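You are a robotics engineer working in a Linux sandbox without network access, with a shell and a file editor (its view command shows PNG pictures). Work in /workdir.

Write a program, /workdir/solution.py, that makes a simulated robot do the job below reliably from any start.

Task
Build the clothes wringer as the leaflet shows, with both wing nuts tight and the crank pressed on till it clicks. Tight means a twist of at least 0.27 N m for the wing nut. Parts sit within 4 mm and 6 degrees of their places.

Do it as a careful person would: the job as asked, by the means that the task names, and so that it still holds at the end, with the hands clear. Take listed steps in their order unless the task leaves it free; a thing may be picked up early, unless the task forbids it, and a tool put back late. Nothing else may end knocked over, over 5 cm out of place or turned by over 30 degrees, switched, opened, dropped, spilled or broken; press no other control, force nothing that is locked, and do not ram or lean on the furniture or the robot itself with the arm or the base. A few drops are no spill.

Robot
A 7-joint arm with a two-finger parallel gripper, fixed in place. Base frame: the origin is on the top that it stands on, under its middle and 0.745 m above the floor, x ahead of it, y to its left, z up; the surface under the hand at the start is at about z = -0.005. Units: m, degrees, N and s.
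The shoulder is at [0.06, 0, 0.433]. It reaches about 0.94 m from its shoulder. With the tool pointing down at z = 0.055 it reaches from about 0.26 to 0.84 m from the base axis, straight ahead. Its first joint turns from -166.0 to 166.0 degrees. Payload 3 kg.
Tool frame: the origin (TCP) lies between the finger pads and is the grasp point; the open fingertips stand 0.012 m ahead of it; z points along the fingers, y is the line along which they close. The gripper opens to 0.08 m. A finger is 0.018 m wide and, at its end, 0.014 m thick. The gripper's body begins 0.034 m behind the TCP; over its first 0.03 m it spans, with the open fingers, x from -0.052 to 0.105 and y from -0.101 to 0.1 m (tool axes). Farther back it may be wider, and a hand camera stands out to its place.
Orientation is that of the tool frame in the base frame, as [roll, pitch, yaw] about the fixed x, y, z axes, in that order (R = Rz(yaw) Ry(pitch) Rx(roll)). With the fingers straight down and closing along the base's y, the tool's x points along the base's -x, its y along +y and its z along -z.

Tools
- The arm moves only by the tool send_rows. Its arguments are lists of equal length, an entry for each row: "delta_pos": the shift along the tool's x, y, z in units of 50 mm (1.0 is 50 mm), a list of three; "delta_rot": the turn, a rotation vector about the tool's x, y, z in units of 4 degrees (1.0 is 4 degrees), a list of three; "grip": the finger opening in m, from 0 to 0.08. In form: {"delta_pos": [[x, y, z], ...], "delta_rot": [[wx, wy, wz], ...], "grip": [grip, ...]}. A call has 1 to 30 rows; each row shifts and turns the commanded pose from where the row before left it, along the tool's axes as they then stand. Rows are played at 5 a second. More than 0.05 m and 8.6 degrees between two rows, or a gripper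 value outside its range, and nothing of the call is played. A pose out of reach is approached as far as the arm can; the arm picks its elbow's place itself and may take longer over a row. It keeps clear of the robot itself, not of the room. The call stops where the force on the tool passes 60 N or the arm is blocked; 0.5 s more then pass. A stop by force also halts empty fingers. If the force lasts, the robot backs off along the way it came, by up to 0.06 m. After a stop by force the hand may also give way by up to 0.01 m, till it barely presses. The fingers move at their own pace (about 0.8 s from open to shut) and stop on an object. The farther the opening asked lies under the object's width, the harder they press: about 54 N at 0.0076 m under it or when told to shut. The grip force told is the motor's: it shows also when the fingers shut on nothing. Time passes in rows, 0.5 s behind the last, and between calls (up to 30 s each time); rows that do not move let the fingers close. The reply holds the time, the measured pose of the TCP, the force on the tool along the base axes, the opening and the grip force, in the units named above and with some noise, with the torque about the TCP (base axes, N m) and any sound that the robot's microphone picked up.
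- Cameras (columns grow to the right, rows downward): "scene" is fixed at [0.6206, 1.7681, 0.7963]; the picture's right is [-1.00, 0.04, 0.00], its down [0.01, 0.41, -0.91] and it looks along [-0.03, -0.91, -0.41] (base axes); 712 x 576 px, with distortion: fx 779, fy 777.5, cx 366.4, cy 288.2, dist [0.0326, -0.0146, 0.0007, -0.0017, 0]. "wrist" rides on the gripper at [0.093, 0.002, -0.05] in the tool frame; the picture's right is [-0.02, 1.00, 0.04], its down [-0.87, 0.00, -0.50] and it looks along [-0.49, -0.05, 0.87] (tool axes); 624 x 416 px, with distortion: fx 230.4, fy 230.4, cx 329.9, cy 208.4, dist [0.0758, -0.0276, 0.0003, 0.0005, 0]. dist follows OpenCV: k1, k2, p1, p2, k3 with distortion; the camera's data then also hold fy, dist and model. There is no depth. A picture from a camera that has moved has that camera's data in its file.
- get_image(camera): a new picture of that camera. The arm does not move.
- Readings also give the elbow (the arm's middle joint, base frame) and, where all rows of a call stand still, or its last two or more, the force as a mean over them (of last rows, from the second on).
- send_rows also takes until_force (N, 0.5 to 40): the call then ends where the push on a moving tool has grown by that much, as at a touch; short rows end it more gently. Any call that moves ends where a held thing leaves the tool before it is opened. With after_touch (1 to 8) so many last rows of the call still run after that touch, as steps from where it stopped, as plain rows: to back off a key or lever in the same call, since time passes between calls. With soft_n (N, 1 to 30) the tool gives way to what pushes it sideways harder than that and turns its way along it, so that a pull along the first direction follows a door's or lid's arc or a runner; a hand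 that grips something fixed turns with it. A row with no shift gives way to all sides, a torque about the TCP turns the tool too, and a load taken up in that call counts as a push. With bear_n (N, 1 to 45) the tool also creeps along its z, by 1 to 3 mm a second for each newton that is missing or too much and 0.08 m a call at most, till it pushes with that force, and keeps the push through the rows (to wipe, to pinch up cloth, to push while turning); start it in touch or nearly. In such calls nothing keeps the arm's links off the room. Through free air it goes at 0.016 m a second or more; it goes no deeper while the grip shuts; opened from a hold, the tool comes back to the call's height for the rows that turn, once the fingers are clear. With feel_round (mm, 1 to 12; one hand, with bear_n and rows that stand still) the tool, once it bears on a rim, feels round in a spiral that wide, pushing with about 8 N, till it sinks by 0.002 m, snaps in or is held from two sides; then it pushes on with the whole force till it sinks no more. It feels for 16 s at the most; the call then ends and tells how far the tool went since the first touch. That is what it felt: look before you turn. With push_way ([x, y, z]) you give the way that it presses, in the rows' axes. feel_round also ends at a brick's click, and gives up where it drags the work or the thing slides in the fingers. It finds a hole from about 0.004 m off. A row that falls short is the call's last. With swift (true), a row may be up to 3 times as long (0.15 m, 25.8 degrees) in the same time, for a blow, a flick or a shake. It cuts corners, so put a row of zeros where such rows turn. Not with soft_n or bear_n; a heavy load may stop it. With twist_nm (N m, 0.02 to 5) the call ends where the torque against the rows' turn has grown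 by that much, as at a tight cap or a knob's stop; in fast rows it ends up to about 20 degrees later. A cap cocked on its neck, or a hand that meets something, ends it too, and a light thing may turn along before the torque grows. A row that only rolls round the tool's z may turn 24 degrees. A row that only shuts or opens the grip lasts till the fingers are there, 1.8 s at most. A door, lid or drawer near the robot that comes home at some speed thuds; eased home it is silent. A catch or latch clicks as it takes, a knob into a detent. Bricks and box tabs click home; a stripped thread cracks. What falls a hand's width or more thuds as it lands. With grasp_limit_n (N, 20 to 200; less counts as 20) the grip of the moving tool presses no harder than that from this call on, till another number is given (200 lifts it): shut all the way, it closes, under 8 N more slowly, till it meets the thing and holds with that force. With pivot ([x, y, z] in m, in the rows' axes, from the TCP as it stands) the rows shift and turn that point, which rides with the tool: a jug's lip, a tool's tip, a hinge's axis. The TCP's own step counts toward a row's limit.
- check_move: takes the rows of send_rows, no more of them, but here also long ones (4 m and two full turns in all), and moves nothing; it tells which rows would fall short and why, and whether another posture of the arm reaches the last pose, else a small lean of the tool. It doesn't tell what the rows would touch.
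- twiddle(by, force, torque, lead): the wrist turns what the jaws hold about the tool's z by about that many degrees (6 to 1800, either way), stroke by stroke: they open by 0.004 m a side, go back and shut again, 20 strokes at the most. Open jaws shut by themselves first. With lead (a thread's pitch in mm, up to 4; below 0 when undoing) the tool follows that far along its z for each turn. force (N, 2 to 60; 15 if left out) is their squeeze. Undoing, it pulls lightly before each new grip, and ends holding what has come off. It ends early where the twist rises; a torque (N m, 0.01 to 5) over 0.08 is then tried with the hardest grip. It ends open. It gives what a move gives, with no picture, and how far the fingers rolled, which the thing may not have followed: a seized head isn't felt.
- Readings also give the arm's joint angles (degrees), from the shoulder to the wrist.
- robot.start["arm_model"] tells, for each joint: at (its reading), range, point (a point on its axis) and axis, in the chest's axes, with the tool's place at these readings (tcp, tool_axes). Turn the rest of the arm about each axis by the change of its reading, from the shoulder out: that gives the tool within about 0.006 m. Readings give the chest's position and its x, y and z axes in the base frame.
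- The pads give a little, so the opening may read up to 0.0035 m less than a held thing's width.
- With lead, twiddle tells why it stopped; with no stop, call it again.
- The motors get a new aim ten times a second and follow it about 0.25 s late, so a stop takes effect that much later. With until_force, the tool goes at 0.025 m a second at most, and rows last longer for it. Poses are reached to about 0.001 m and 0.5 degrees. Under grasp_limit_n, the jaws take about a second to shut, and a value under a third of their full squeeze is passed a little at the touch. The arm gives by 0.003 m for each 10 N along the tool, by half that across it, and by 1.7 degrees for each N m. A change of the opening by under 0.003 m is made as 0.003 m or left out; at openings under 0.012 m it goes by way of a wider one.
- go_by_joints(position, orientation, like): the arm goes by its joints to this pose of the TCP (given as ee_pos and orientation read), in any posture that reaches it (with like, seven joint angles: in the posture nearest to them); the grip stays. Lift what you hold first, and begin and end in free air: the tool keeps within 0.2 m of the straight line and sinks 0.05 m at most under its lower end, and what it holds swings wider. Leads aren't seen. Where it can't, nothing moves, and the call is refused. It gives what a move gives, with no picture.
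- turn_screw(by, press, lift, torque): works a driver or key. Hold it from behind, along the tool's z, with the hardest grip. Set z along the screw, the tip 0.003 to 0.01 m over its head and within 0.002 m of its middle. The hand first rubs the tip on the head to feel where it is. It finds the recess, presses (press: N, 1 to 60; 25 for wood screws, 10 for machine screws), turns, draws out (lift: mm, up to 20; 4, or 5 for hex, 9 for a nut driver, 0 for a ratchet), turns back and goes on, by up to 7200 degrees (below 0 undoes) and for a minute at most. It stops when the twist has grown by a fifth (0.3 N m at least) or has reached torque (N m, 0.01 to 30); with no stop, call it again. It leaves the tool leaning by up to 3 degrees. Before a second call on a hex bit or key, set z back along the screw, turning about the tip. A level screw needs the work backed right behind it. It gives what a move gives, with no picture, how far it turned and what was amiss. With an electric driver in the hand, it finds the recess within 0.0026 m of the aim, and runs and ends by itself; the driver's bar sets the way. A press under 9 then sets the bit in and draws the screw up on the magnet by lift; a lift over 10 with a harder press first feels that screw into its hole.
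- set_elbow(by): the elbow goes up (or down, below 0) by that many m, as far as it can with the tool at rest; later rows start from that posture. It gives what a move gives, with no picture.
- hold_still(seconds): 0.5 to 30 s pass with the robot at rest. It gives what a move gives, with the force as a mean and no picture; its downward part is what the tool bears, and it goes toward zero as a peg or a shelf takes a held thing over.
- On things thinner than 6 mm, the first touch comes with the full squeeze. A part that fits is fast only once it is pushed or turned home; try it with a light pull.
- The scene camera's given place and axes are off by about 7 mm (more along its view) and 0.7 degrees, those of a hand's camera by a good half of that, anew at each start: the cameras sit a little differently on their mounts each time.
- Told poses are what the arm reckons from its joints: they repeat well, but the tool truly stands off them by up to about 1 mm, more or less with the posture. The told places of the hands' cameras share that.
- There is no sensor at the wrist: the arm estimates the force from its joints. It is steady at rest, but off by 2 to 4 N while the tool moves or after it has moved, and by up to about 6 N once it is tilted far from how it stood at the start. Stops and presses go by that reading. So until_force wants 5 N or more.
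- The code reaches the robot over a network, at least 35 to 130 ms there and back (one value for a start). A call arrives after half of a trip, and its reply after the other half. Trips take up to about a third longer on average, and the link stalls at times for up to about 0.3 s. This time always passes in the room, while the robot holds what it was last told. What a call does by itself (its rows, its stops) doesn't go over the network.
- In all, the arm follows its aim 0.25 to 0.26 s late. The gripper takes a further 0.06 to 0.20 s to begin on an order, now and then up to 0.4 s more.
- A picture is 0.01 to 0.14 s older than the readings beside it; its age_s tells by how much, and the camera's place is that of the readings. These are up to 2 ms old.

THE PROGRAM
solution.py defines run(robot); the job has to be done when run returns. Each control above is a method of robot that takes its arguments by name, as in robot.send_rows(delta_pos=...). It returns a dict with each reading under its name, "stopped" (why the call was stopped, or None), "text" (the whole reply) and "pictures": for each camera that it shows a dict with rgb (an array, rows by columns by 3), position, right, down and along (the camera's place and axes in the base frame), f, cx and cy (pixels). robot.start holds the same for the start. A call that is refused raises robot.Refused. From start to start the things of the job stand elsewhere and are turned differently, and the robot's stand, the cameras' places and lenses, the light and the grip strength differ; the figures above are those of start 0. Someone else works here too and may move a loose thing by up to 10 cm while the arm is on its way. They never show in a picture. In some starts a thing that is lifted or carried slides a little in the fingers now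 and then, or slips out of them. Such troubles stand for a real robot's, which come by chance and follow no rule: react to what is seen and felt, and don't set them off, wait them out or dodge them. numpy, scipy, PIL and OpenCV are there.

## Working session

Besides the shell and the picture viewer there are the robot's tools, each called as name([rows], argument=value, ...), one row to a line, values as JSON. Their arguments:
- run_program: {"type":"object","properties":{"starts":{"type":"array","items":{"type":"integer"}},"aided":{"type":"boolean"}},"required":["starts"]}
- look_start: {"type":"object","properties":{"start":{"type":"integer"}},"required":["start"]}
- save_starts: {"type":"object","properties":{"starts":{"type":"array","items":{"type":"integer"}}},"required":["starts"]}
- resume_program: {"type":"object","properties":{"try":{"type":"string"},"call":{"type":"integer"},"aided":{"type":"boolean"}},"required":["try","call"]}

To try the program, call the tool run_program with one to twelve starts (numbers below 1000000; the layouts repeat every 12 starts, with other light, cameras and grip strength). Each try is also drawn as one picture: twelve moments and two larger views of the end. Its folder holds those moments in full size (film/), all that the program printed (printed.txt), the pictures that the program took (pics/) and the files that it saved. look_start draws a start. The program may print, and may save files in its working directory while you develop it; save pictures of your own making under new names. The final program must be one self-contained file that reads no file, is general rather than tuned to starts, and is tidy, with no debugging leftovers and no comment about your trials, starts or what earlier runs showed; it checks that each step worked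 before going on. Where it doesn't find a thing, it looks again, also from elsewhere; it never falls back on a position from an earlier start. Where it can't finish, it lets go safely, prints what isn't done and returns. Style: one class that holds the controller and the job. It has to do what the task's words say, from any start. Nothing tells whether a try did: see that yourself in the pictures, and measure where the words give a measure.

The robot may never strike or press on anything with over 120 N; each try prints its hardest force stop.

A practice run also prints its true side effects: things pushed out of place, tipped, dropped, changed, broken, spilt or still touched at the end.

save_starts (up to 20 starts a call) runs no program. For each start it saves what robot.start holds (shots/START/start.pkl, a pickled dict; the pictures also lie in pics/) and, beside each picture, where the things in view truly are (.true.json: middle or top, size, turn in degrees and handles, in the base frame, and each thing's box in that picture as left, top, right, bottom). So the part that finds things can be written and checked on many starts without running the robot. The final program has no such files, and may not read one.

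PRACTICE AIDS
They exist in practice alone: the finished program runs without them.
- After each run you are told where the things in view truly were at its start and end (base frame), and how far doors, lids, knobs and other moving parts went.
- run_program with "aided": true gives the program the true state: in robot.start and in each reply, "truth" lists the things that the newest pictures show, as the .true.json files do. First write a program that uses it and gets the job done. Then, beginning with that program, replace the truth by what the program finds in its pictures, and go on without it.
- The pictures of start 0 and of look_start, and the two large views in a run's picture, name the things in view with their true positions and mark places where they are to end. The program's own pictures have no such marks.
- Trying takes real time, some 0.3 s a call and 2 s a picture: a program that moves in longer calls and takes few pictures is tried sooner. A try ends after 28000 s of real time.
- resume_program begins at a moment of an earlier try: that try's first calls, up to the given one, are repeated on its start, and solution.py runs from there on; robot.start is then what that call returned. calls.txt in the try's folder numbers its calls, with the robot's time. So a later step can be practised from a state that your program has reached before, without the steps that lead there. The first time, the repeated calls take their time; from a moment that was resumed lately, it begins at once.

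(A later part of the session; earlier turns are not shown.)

```bash
cd /workdir && cp bak/solution_070.py solution.py; grep -c "LEANT" runs/075*/log.txt | tr '\n' ' '; grep "ELBOW" runs/075*/log.txt; F='^plan\|NO PLAN\|EXAM\|LOST\|DROP\|ASKEW\|SLID\|REPLAN\|TAKE F\|NOT SE\|SEEK\|DRAG\|FRAME M\|SOUND\|^left\|^took\|^seen\|NO WAY'; echo 442; awk '/== CHECK 2 /,0' runs/075_start442/log.txt | grep "$F" | cut -c1-170 | head -12; echo 447; awk '/== CHECK 5 /,0' runs/075_start447/log.txt | grep "$F\|CHECK\|^inspect" | cut -c1-170 | head -50;  echo 448; awk '/== CHECK 17 /,0' runs/075_start448/log.txt | grep "$F\|^press\|^hold\|^follow" | cut -c1-170 | head -70
```

```text
runs/075_start428/log.txt:0 runs/075_start437/log.txt:0 runs/075_start438/log.txt:0 runs/075_start439/log.txt:0 runs/075_start441/log.txt:0 runs/075_start442/log.txt:0 runs/075_start443/log.txt:0 runs/075_start444/log.txt:0 runs/075_start445/log.txt:0 runs/075_start446/log.txt:0 runs/075_start447/log.txt:0 runs/075_start448/log.txt:0 runs/075_start439/log.txt:ELBOW [-22.4  31.9   0.4 137.1  -0.2  11.   46.3] [-0.  0. -0.]
442
SEEK fork 13 []
NO PLAN fork
SEEK fork 13 []
NO PLAN fork
SEEK fork 13 []
NO PLAN fork
SEEK fork 13 []
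NO PLAN fork
SEEK fork 13 []
NO PLAN fork
SEEK fork 13 []
NO PLAN fork
447
== CHECK 5 call 138 real 837 cpu 85 sim 282.3
plan block moves 1 cost 10.9 at [ 232.9 -116.4   -0.3] up [0. 0. 1.] l8 h1 > l8 h270 drop 22 w24 G[  0.  -12.2  17. ] 
inspect block 0.46 (0.36, 0.84, 0.44) moved [-0.8  0.3 -0.1] 0.3 TRUE[ 0.8  0.  -0.9] tilt 0
took block width 23.8 23.5 [-0.   0.3  0.5] 41.6
left 0.3 of 15.1 [0. 0. 0.] TRUE[ 0.1 -0.8 -0.4] tilt 1
seen block 1 [0.42, 0.42, 0.42] [-0.6  0.3  0.6] 2.0 merit 0.15 seat TRUE[ 0.4 -0.4 -0.8] tilt 0
== CHECK 6 call 157 real 892 cpu 89 sim 319.9
plan block moves 1 cost 8.6 at [254.9  69.4  -0.5] up [ 0. -0.  1.] l24 h309 > l24 h270 drop 8 w24 G[  0.  -14.4  16.4] 
inspect block 0.35 (0.27, 0.92, 0.61) moved [ 0.2  0.4 -0.1] 0.4 TRUE[ 0.5  0.5 -0.9] tilt 0
LOST block
SEEK block 4 [(np.float64(0.44), array([255.1,  69.4,  -0.4]))]
plan block moves 1 cost 10.2 at [255.1  69.4  -0.4] up [ 0. -0.  1.] l24 h309 > l24 h270 drop 14 w24 G[ 0.  -3.3 16.4] 
inspect block 0.41 (0.33, 0.83, 0.51) moved [ 0.3  0.8 -0.2] 1.2 TRUE[ 0.9  0.2 -0.9] tilt 0
LOST block
SEEK block 4 [(np.float64(0.29), array([255.1,  69.5,  -0.5]))]
SEEK block 13 [(np.float64(0.12), array([254.9,  69.2,  -0.4]))]
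NO PLAN block
SEEK block 13 [(np.float64(0.31), array([15.4, 60.4, 11.4])), (np.float64(0.15), array([254.9,  69.4,  -0.4]))]
EXAMINE block 3
inspect block 0.27 (0.21, 0.28, 0.02) moved [-1.1  0.6  0. ] 0.5 TRUE[ -87.1   48.7 -104.7] tilt 0
LOST block
NO PLAN block
SEEK block 4 [(np.float64(0.22), array([257.1,  69.2,  -0.6])), (np.float64(0.22), array([257.1,  69.2,  -0.6]))]
SEEK block 13 [(np.float64(0.18), array([254.9,  69.3,  -0.4]))]
NO PLAN block
SEEK block 13 [(np.float64(0.17), array([255.1,  69.3,  -0.5]))]
NO PLAN block
SEEK block 13 [(np.float64(0.17), array([254.8,  69.5,  -0.5])), (np.float64(0.17), array([14.5, 60.3, 11.3]))]
NO PLAN block
SEEK block 13 [(np.float64(0.18), array([254.9,  69.1,  -0.4]))]
NO PLAN block
== CHECK 18 call 353 real 1332 cpu 182 sim 699.4
448
plan crank moves 2 cost 15.2 at [ 161.9 -116.3   -0.5] up [0. 0. 1.] l16 h269 > l20 h303 drop 0 w17 G[38.4 -1.1 55.7] 
took crank width 17.3 17.6 [0.7 0.5 0.6] 55.2
hold crank 0.2 [0. 0. 0.] [ 0.1  0.1 -0.1] [0.58, 0.58] TRUE[-1.1  0.5  1.1] tilt 12 TRUE[-1.   0.5  1. ] tilt 12
plan crank moves 1 cost 8.2 at [ 268.9 -121.     1.5] up [-0.2  0.   1. ] l12 h35 > l66 h0 drop 0 w20 G[-1.2  0.  15.2] 
took crank width 20.1 19.8 [-0.2  0.4  0.1] 55.4
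hold crank 0.5 [-0.1  0.   0.4] [ 0.  -0.5 -0. ] [0.38, 0.42] TRUE[-0.4 -1.5  2.7] tilt 91 TRUE[-0.6 -1.5  2.7] tilt 91
left 15.8 of 19.7 [0. 0. 0.] TRUE[ 0.4 -0.9  3.4] tilt 90
hold crank 0.5 [-0.1 -0.   0.4] [ 0.1 -0.6 -0.1] [0.37, 0.41] TRUE[ 0.  -1.2  3.4] tilt 90 TRUE[-0.1 -1.2  3.4] tilt 90
left 15.8 of 19.7 [-0.  -0.7  1. ] TRUE[ 0.1 -0.9  2.8] tilt 91
left 15.7 of 19.7 [ 0.  -1.2 -0.1] TRUE[-0.3 -1.9  2.8] tilt 90
left 15.6 of 19.7 [ 0.  -0.5 -1.1] TRUE[ 0.1 -1.2  2.4] tilt 90
left 15.8 of 19.7 [ 0.   0.7 -1. ] TRUE[-0.  -1.   2.9] tilt 90
left 15.6 of 19.7 [-0.   1.2  0.1] TRUE[-0.2 -1.   2.6] tilt 90
left 15.8 of 19.7 [-0.   0.5  1.1] TRUE[-0.6 -1.1  3.5] tilt 90
REPLAN True False False
hold crank 0.5 [-0.1  0.2  0.4] [-0.1 -0.5  0.1] [0.4, 0.49] TRUE[-0.9 -1.   1. ] tilt 13 TRUE[-0.9 -1.1  0.9] tilt 13
follow 3 0.46 0.49 [ 0.2  0.4 -0. ] 0.46
plan crank moves 1 cost 9.5 at [ 291.4 -131.7    1.6] up [-0.2  0.   1. ] l40 h275 > l38 h180 drop 0 w20 G[-2.4  0.  14.3] 
took crank width 20.1 20.2 [ 0.  -0.1  0.2] 55.4
hold crank 0.7 [ 0.  -0.   0.2] [-0.2  0.4  0.5] [0.51, 0.5] TRUE[-0.2  0.1  1.6] tilt 90 TRUE[-0.2 -0.2  1.6] tilt 90
left 16.2 of 19.7 [0. 0. 0.] TRUE[0.  0.  1.9] tilt 90
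hold crank 0.7 [ 0.  -0.1  0.1] [-0.2  0.2  0.5] [0.48, 0.48] TRUE[-0.2  0.3  1.7] tilt 90 TRUE[-0.2  0.1  1.7] tilt 90
left 15.7 of 19.7 [-0.  -0.7  1. ] TRUE[-0.4 -0.6  1. ] tilt 90
left 12.9 of 19.7 [ 0.  -1.2 -0.1] TRUE[-2.5 -0.4 14.3] tilt 90
press False 12.7059 14.0887
press False 8.6771 18.484
press False 3.8517 18.3156
press False 1.5135 17.5342
press False 0.9422 18.4017
press False -2.6017 12.3295
press False -2.6016 12.1903
press False -2.7048 15.2312
press False -2.8445 16.9704
press False -5.2191 14.118
press False -5.2449 14.6354
press False -7.2947 14.383
press False -7.4337 15.5155
press False -7.4856 17.0001
press False -8.4337 17.5425
plan crank moves 1 cost 13.0 at [124.5   1.7  60.3] up [-1. -0. -0.] l38 h180 > l38 h180 drop 0 w20 G[-2.4  0.  14.3] 
LOST crank
SEEK crank 4 [(np.float64(0.71), array([126.4,  -2.1,  47. ]))]
EXAMINE crank 3
plan crank moves 1 cost 6.7 at [126.3  -4.   46.2] up [-1.   0.1  0. ] l20 h170 > l20 h68 drop 0 w21 G[21.4  2.2 36.5] PINCH
took crank width 20.9 15.0 [-0.2 -0.3 -0.5] 26.7
DROPPED crank 0.0 0.015
SEEK crank 4 [(np.float64(0.69), array([ 197.5, -187.4,   18.5]))]
plan crank moves 3 cost 30.7 at [ 195.8 -189.8   18.5] up [-0.3  1.  -0. ] l15 h265 > l0 h335 drop 0 w17 G[38.4  4.  51.9] 
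took crank width 17.3 16.3 [-0.2 -0.4  0.4] 55.0
hold crank 1.9 [0.6 0.9 1.3] [-0.9 -1.3  1.2] [0.5, 0.53] TRUE[-1.   0.2  1.1] tilt 89 TRUE[-1.2  0.5  0.9] tilt 89
SLID
REPLAN True True False
hold crank 0.3 [0.1 0.1 0.1] [-0.4  0.1  0.1] [0.54, 0.54] TRUE[-1.8  0.4  1.3] tilt 91 TRUE[-1.9  0.5  1.2] tilt 91
plan crank moves 2 cost 20.8 at [ 251.4 -130.1    9.5] up [0. 1. 0.] l45 h335 > l46 h99 drop 0 w17 G[38.4  5.7 57.5] 
took crank width 17.3 16.6 [ 0.6  0.  -0.1] 54.9
hold crank 0.7 [-0.1 -0.4 -0.4] [ 0.5  0.2 -0.3] [0.49, 0.51] TRUE[-0.9  0.5 -1.1] tilt 12 TRUE[-0.8  0.5 -0.9] tilt 12
plan crank moves 1 cost 11.8 at [ 314.3 -104.9    1.6] up [-0.2  0.   1. ] l12 h185 > l66 h0 drop 0 w20 G[-1.2  0.  15.2] 
took crank width 20.1 20.2 [ 0.  -0.6  0.1] 54.9
hold crank 0.1 [ 0. -0. -0.] [ 0. -0.  0.] [0.38, 0.4] TRUE[-0.7 -0.9  1. ] tilt 90 TRUE[-0.7 -1.   1. ] tilt 90
```

```bash
cd /workdir && F='^plan\|NO PLAN\|EXAM\|LOST\|DROP\|ASKEW\|SLID\|REPLAN\|TAKE F\|NOT SE\|SEEK\|DRAG\|FRAME M\|SOUND\|^left\|^took\|^seen\|NO WAY'; awk '/^frame/,/== CHECK 2 /' runs/075_start442/log.txt | grep "$F\|CHECK\|missing\|^inspect" | cut -c1-170; grep -n -B14 -A3 "DROPPED\|ASKEW" runs/075_start442/log.txt | cut -c1-230 | head -40; for r in runs/075_* runs/065_start412 runs/056_start328 runs/052_start316 runs/051_start304; do echo $r $(awk '/== CHECK 17 /,0' $r/log.txt | grep "^left" | wc -l) $(awk '/== CHECK 17 /,0' $r/log.txt | grep "^plan crank moves 1" | head -1| sed 's/.*up//') $(awk '/== CHECK 17 /,0' $r/log.txt | grep "^left" | sed -n '1p;$p'); done;  awk '/== CHECK 17 /,0' runs/075_start448/log.txt | grep "^inspect\|wider"; tail -32 runs/075_start448/log.txt | grep "^left\|^press\|play" | cut -c1-200
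```

```text
missing []
== CHECK 0 call 28 real 450 cpu 78 sim 44.7
plan pan moves 1 cost 6.1 at [ -63.5 -171.6   -3.4] up [ 0. -0.  1.] l8 h183 > l8 h180 drop 0 w53 G[16.7  0.  21.3] 
inspect pan 0.85 (0.65, 0.89, 0.11) moved [-0.2 -0.4  2.6] 0.6 TRUE[ 0.2 -0.6 -0.7] tilt 0
took pan width 53.1 52.5 [-0.6  0.1 -0.3] 31.3
left 0.7 of 5.4 [0. 0. 0.] TRUE[ 0.2 -0.6 -0.3] tilt 0
seen pan 1 [0.64, 0.64, 0.64] [-0.9 -0.   0.5] 0.6 merit 0.45 seat TRUE[ 1.6 -0.5 -1. ] tilt 0
== CHECK 1 call 48 real 529 cpu 79 sim 112.0
plan fork moves 1 cost 9.3 at [ 297.2 -204.5   -0.9] up [0. 0. 1.] l0 h213 > l0 h90 drop 9 w23 G[  0.  -10.9  60.5] 
inspect fork 0.81 (0.62, 0.75, 0.0) moved [-0.3 -0.1  0.1] 0.1 TRUE[ 0.3 -0.5  0.1] tilt 0
took fork width 23.4 23.4 [-0.1 -0.1 -0.2] 30.9
SOUND 58 ['heard: thud, thud']
DROPPED fork 0.0 0.0234
SEEK fork 4 [(np.float64(0.35), array([ 605.8, -236.3,   -6.9]))]
SEEK fork 13 []
plan fork moves 1 cost 13.4 at [355.5  87.9  -0.4] up [-0. -0.  1.] l16 h267 > l16 h270 drop 39 w23 G[  0.  -12.8  60.2] 
inspect fork 0.73 (0.53, 0.81, 0.0) moved [-0.   0.  -0.2] 0.3 TRUE[ 0.5 -0.2  0. ] tilt 0
took fork width 23.4 23.4 [-0.3 -0.1  0.3] 31.1
left 0.1 of 58.3 [0. 0. 0.] TRUE[ 0.2 -0.9  0.1] tilt 1
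seen fork 1 [0.35, 0.36, 0.35] [-0.5  0.3 -0.5] 0.4 merit 0.15 seat TRUE[ 1.1 -1.1 -0.9] tilt 0
== CHECK 2 call 111 real 688 cpu 88 sim 221.5
86-  review guide 2 0.88
87-  review guide 2 0.92
88-  review crank 2 0.56
89-  review nut 2 0.71
90-  review block 1 0.63
91-  review washer 1 0.84
92-inspect fork 0.81 (0.62, 0.75, 0.0) moved [-0.3 -0.1  0.1] 0.1 TRUE[ 0.3 -0.5  0.1] tilt 0
93-  play 2  at [ 288.4 -210.6   78. ] err [ 0.9  0.8 -0.8] 0.23 [1.0, 1.7, -0.4] open 0.0354 q [48.0, 44.0, -1.0, 111.0, 2.0, 25.0, 59.0] 
94-  play 7 {'until_force': 9} at [ 288.5 -210.4   62.8] err [ 0.8  1.1 -0.7] 0.34 [-0.4, 0.5, 1.0] open 0.0354 q [48.0, 46.0, -1.0, 110.0, 2.0, 24.0, 59.0] 
95-  play 2 {'until_force': 9} at [ 288.4 -210.3   59.4] err [ 0.7  1.2 -1. ] 0.25 [1.1, -0.2, -0.3] open 0.0354 q [48.0, 47.0, -1.0, 110.0, 2.0, 23.0, 59.0] 
96-  play 2 {'grasp_limit_n': 200} at [ 288.4 -210.3   59.5] err [ 0.7  1.3 -0.9] 0.18 [1.3, -0.1, -0.3] open 0.0234 q [48.0, 47.0, -1.0, 110.0, 2.0, 23.0, 59.0] 
97-took fork width 23.4 23.4 [-0.1 -0.1 -0.2] 30.9
98-  play 6  at [ 287.7 -210.    84.5] err [ 0.9  0.5 -0.9] 0.25 [0.1, 0.7, 0.2] open 0.0 q [48.0, 43.0, -1.0, 112.0, 2.0, 25.0, 59.0] stopped in row 6: the held thing left the tool; the commanded pose is now the measured one
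99-SOUND 58 ['heard: thud, thud']
100:DROPPED fork 0.0 0.0234
101-travel [ 287.7 -209.9  124.1] [88, 128] False
102-  play 6  at [ 288.2 -210.   124.1] err [-0.3  0.4  0. ] 0.25 [-1.4, -1.9, -1.9] open 0.0795 q [53.0, 38.0, -6.0, 114.0, 8.0, 28.0, 78.0] 
103-  shot 22 call 60 real 557 cpu 82 sim 131.1
runs/075_start428 1 [-0.2 0. 1. ] l12 h20 > l66 h360 drop 0 w19 G[-1.2 0. 14.5] left 0.4 of 18.7 [0. 0. 0.] TRUE[-0.3 0.1 0.2] tilt 90 left 0.4 of 18.7 [0. 0. 0.] TRUE[-0.3 0.1 0.2] tilt 90
runs/075_start437 1 [-0.2 0. 1. ] l40 h322 > l38 h180 drop 0 w19 G[-4.7 0. 15.5] left 0.8 of 18.7 [0. 0. 0.] TRUE[-1. -0.2 0.4] tilt 90 left 0.8 of 18.7 [0. 0. 0.] TRUE[-1. -0.2 0.4] tilt 90
runs/075_start438 1 [-0.2 0. 1. ] l12 h183 > l66 h360 drop 0 w20 G[-1.2 0. 15. ] left 0.2 of 19.5 [0. 0. 0.] TRUE[-0.1 0.2 -0.5] tilt 90 left 0.2 of 19.5 [0. 0. 0.] TRUE[-0.1 0.2 -0.5] tilt 90
runs/075_start439 1 [-0.2 0. 1. ] l12 h159 > l66 h360 drop 0 w19 G[-1.2 0. 14.3] left 1.0 of 18.4 [0. 0. 0.] TRUE[ 0.1 -0.1 0.6] tilt 90 left 1.0 of 18.4 [0. 0. 0.] TRUE[ 0.1 -0.1 0.6] tilt 90
runs/075_start441 1 [-0.2 0. 1. ] l12 h33 > l66 h360 drop 0 w20 G[-1.2 0. 15. ] left 1.3 of 19.4 [0. 0. 0.] TRUE[-0.4 -0.9 0.8] tilt 90 left 1.3 of 19.4 [0. 0. 0.] TRUE[-0.4 -0.9 0.8] tilt 90
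runs/075_start442 0
runs/075_start443 1 [-0.2 0. 1. ] l12 h185 > l66 h0 drop 0 w19 G[-1.2 0. 14.6] left -0.2 of 18.7 [0. 0. 0.] TRUE[ 0.3 -0.3 -0.7] tilt 90 left -0.2 of 18.7 [0. 0. 0.] TRUE[ 0.3 -0.3 -0.7] tilt 90
runs/075_start444 1 [-0.2 1. -0. ] l20 h265 > l34 h276 drop 4 w56 G[21.6 4. 35.6] PINCH left -0.5 of 19.0 [0. 0. 0.] TRUE[-1.1 -0.6 -0.2] tilt 90 left -0.5 of 19.0 [0. 0. 0.] TRUE[-1.1 -0.6 -0.2] tilt 90
runs/075_start445 1 [-0.2 0. 1. ] l40 h319 > l38 h180 drop 0 w19 G[-4.7 0. 15.3] left -0.3 of 18.4 [0. 0. 0.] TRUE[-0.1 0.3 0.2] tilt 90 left -0.3 of 18.4 [0. 0. 0.] TRUE[-0.1 0.3 0.2] tilt 90
runs/075_start446 1 [-0.2 0. 1. ] l12 h177 > l66 h360 drop 0 w20 G[-1.2 0. 14.9] left 0.0 of 19.2 [0. 0. 0.] TRUE[-0.8 0.4 0.3] tilt 90 left 0.0 of 19.2 [0. 0. 0.] TRUE[-0.8 0.4 0.3] tilt 90
runs/075_start447 0
runs/075_start448 10 [-0.2 0. 1. ] l12 h35 > l66 h0 drop 0 w20 G[-1.2 0. 15.2] left 15.8 of 19.7 [0. 0. 0.] TRUE[ 0.4 -0.9 3.4] tilt 90 left 12.9 of 19.7 [ 0. -1.2 -0.1] TRUE[-2.5 -0.4 14.3] tilt 90
runs/065_start412 1 [-0.2 0. 1. ] l12 h5 > l66 h360 drop 0 w20 G[-1.2 0. 15.2] left 0.8 of 19.8 [0. 0. 0.] TRUE[-0.3 -0. 0.7] tilt 90 left 0.8 of 19.8 [0. 0. 0.] TRUE[-0.3 -0. 0.7] tilt 90
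runs/056_start328 2 [-0.2 0. 1. ] l12 h5 > l66 h0 drop 0 w20 G[-1.2 0. 15.2] left 18.5 of 19.8 [0. 0. 0.] TRUE[ 2. 3.1 -0.5] tilt 12 left -0.0 of 19.8 [0. 0. 0.] TRUE[-0.9 -0.7 -0. ] tilt 91
runs/052_start316 1 [-0.2 0. 1. ] l12 h5 > l66 h0 drop 0 w20 G[-1.2 0. 15.2] left 0.1 of 19.8 [0. 0. 0.] TRUE[-0.8 -0.5 0.2] tilt 90 left 0.1 of 19.8 [0. 0. 0.] TRUE[-0.8 -0.5 0.2] tilt 90
runs/051_start304 1 [-0.2 0. 1. ] l12 h5 > l66 h360 drop 0 w20 G[-1.2 0. 15.2] left 0.5 of 19.8 [0. 0. 0.] TRUE[-0.4 -0.7 1.1] tilt 90 left 0.5 of 19.8 [0. 0. 0.] TRUE[-0.4 -0.7 1.1] tilt 90
inspect crank 0.71 (0.47, 0.88, 0.18) moved [0.1 0.6 0.5] 1.1 TRUE[-0.6 -0.1  0.7] tilt 0
inspect crank 0.82 (0.6, 0.92, 0.05) moved [1.8 0.1 0.3] 0.3 TRUE[-2.5 -0.6  1. ] tilt 12
inspect crank 0.7 (0.5, 0.87, 0.09) moved [ 0.2 -0.7  0.4] 0.1 TRUE[-0.9  0.1  1.1] tilt 12
inspect crank 0.33 (0.1, 0.45, 0.1) moved [  3.1  -2.2 -13.7] 1.9 TRUE[-7.1  2.8  1. ] tilt 90
inspect crank 0.71 (0.57, 0.55, 0.02) moved [ 0.1  0.1 -0.8] 0.4 TRUE[-1.5  0.5  0.8] tilt 90
inspect crank 0.61 (0.48, 0.56, 0.13) moved [-0.6  1.   0.9] 0.6 TRUE[-0.5  0.2  1.5] tilt 90
inspect crank 0.72 (0.5, 0.65, 0.24) moved [-0.5  0.7  0.3] 0.4 TRUE[-0.3  1.2  1.2] tilt 90
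inspect crank 0.64 (0.55, 0.91, 0.56) moved [-0.6  0.4  0.4] 0.0 TRUE[-1.  -0.1  1.5] tilt 90
inspect crank 0.76 (0.59, 0.74, 0.03) moved [-0.8  3.3  0.4] 2.8 TRUE[ 0.1 -0.3  1.1] tilt 12
    return self.play((poses := self.between(self.aim, goal @ inverse(self.tool) @ self.aim, step, 3.0))
  File "solution.py", line 978, in play
```

View /workdir/runs/075_start442/film.png

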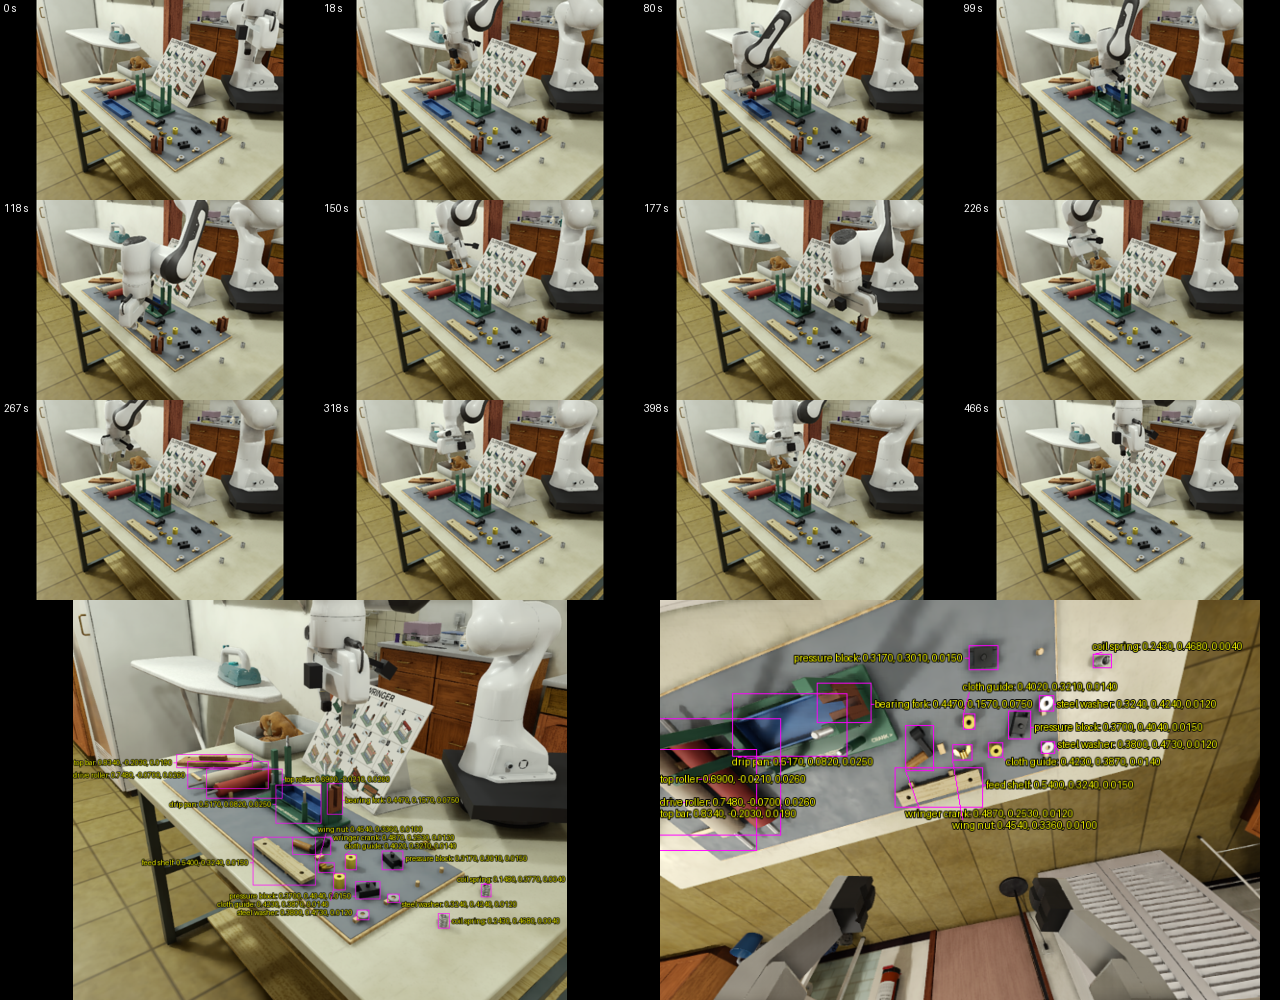

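```bash
cd /workdir && ls && ls src && wc -l src/*.py && cat final.sh && cat mk.sh && grep -n "doubt" src/f_see.py
```

```text
bak
dev
final.sh
mk.sh
pics
runs
shots
solution.py
src
start0
v
a_geom.py
b_shapes.py
b_tkinds.py
c_vision.py
d_find.py
e_arm.py
f_see.py
g_plan.py
h_act.py
   199 src/a_geom.py
   128 src/b_shapes.py
   196 src/b_tkinds.py
   235 src/c_vision.py
   111 src/d_find.py
   166 src/e_arm.py
   357 src/f_see.py
   357 src/g_plan.py
   500 src/h_act.py
  2249 total
#!/bin/bash
cd /workdir; cat src/*.py dev/final_run.py | grep -v '# DEV$' > solution.py; python -c "import ast;ast.parse(open('solution.py').read())"; grep -n "log(\"\|DEV\|show(" solution.py; wc -l solution.py; awk 'length>130' solution.py | wc -l
#!/bin/bash
# mk.sh [run file] [resume state]
cd /workdir; cat src/*.py dev/devlib.py dev/${1:-run_main}.py > solution.py; [ -n "$2" ] && ls /workdir/runs/$2/states/$(printf %04d $3).pkl > dev/resume.txt; python -c "import ast;ast.parse(open('solution.py').read())"
223:        def doubt(T):
230:        found = sorted(((merit - doubt(T), T) for merit, T in found if merit > 0.3), key=lambda f: -f[0])
267:            self.doubted.append(part.near)
275:        """Checks the loose parts that the pictures should show plainly, but for those once doubted in vain."""
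287:                if (plain and all(norm(middle - place) > 3 * MM for place in self.doubted)
```

```bash
cd /workdir && sed -n 195,300p src/f_see.py
```

```text
        return not inside and not afloat and angle(nearest_rest(kind, T), -EZ) < lean

    def fit_at(self, kind, place, views, others):
        """The merit and pose of the best fit of a loose part near a place."""
        def worth(T):
            """A large part's outline is much the same either way up, so what its top adds counts extra."""
            return support(s, T, views, hiding) * (1 + 0.08 * T[2, 2] * kind.large) + self.plausible(kind, T, others)

        s, hiding = kind.solid, others + self.ground
        views, inward = (views_of(place + step * s.radius * self.site[:3, 1], s.radius, views) for step in (0, 0.5))
        views = views if len(views) > 1 else inward
        if len(views) < 2:
            return 0.0, None
        reach = max(0.009, s.radius * (0.8 if kind.name == "crank" else 0.45))
        floors = self.floors[0] + np.arange(7) * 4.7 * MM
        rough = [T for _, T in rough_poses(kind, place, views[:4], others, reach, floors)]
        fits = [polish(s, rough[:6], views, hiding, worth)]
        if not kind.large:
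            fits = [self.settle(kind, T, views, hiding) for T in fits + rough[:3]]
        return max(((self.merit(kind, T, views, others), T) for T in fits if self.plausible(kind, T, others)),
                   key=lambda found: found[0], default=(0.0, None))

    def enough(self, kind):
        """The merit from which on a part counts as found; it is less after each hunt for it over the whole table."""
        return (0.55 if kind.large else 0.43) - 0.07 * min(kind.hunts, 2)

    def search(self, kind, views):
        """Finds the missing parts of a kind anywhere on the table; places that have misled before count less."""
        def doubt(T):
            middle = apply(T, kind.solid.middle)
            return 0.15 * sum(other is kind and norm(middle - place) < 8 * MM for other, place in self.mirages)

        others = self.scenery()
        count = (3 if kind.large else 5 if kind.colour in ("red", "yellow") else 9) * (2 if kind.hunts else 1)
        found = [self.fit_at(kind, place, views, others) for place in self.likely_places(kind, views, others, count)]
        found = sorted(((merit - doubt(T), T) for merit, T in found if merit > 0.3), key=lambda f: -f[0])
        self.found = list(found)  # DEV
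        for part in self.parts:
            if part.kind is kind and part.T is None and found and found[0][0] > self.enough(kind):
                part.T = found[0][1]
                middle = apply(part.T, kind.solid.middle)
                found = [f for f in found if norm(apply(f[1], kind.solid.middle) - middle) > 13 * MM]

    def look_round(self, place, height, count=4):
        """Pictures of a place from several sides, from that height over it or from as near there as the arm can."""
        def lowest(heading):
            options = (self.stance(x, y - front, z + height + up, heading)
                       for up in range(0, 200, 25) for front in (0, 0.6 * up + 30))
            return next((T for T in options if self.strain(T) < 8 and self.room(T) >= FREE_AIR), None)

        over = np.r_[unit(place[:2]) * np.clip(norm(place[:2]), 0.42, 0.8), place[2]]
        x, y, z = apply(inverse(self.site), over) / MM
        stances = [T for T in map(lowest, (190, 270, 350, 90, 230, 310)) if T is not None][:count]
        now = self.lean_and_heading(self.aim)[1]
        stances.sort(key=lambda T: self.lean_and_heading(T)[1])
        if stances and now > np.mean([self.lean_and_heading(T)[1] for T in stances]):
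            stances.reverse()
        return [self.picture() for T in stances if self.travel(T)]

    def look_into_frame(self, place):
        """Pictures from the front, if a place lies over the frame's foot."""
        x, y, _ = apply(inverse(self.frame), place)
        return self.look_from(FRONT) if abs(x) < 0.12 and -0.09 < y < 0.02 else []

    def lose(self, part, surely=True):
        """Notes that a part is not where it was thought to be."""
        log("LOST", part.kind.name)  # DEV
        part.near = apply(part.T, part.kind.solid.middle)
        part.T, part.seat, part.felt, part.confirmed = None, None, False, False
        if surely:
            self.mirages.append((part.kind, part.near))
        else:
            self.doubted.append(part.near)

    def lose_fallen(self, part):
        """Notes that a part has left the hand anyhow and may lie on any of its sides."""
        part.kind.rests, part.kind.fallen = part.kind.falls, True
        part.T, part.near, part.confirmed = None, self.tool[:3, 3], False

    def review(self, views, but=None):
        """Checks the loose parts that the pictures should show plainly, but for those once doubted in vain."""
        for part in self.parts:
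            if part is not but and not part.seat and part.T is not None:
                s, others = part.kind.solid, self.scenery(part)
                middle = apply(part.T, s.middle)
                points = apply(part.T, s.points[::3])
                plain = [view for view in views_of(middle, s.radius, views, 3)
                         if norm(view.T[:3, 3] - middle) < 0.2 + 3 * s.radius
                         and np.mean(in_sight(view, project(view, points))
                                     & unblocked(view, points, others + self.ground)) > 0.7]
                if plain:  # DEV
                    log("  review", part.kind.name, len(plain), round(self.merit(part.kind, part.T, plain, others), 2))  # DEV
                if (plain and all(norm(middle - place) > 3 * MM for place in self.doubted)
                        and self.merit(part.kind, part.T, plain, others) < SEEN
                        and self.refit(part, part.T, plain)[0] < SEEN):
                    self.lose(part, surely=False)

    def refit(self, part, T, views):
        """The merit and pose of a part that should lie within a few millimetres of T."""
        kind, others = part.kind, self.scenery(part)
        slack = (np.eye(3), (3, 3, 2, 4, 4, 6))
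        freely = refine(kind.solid, T, views, (4, 3, 2, 1.3, 0.9, 0.6), others + self.ground, slack)
        fits = [unspun(kind, self.settle(kind, P, views, others + self.ground), T) for P in (freely, T)]
        return max(((self.merit(kind, P, views, others), P) for P in fits), key=lambda f: f[0])

    def confirm(self, part, T, views):
```

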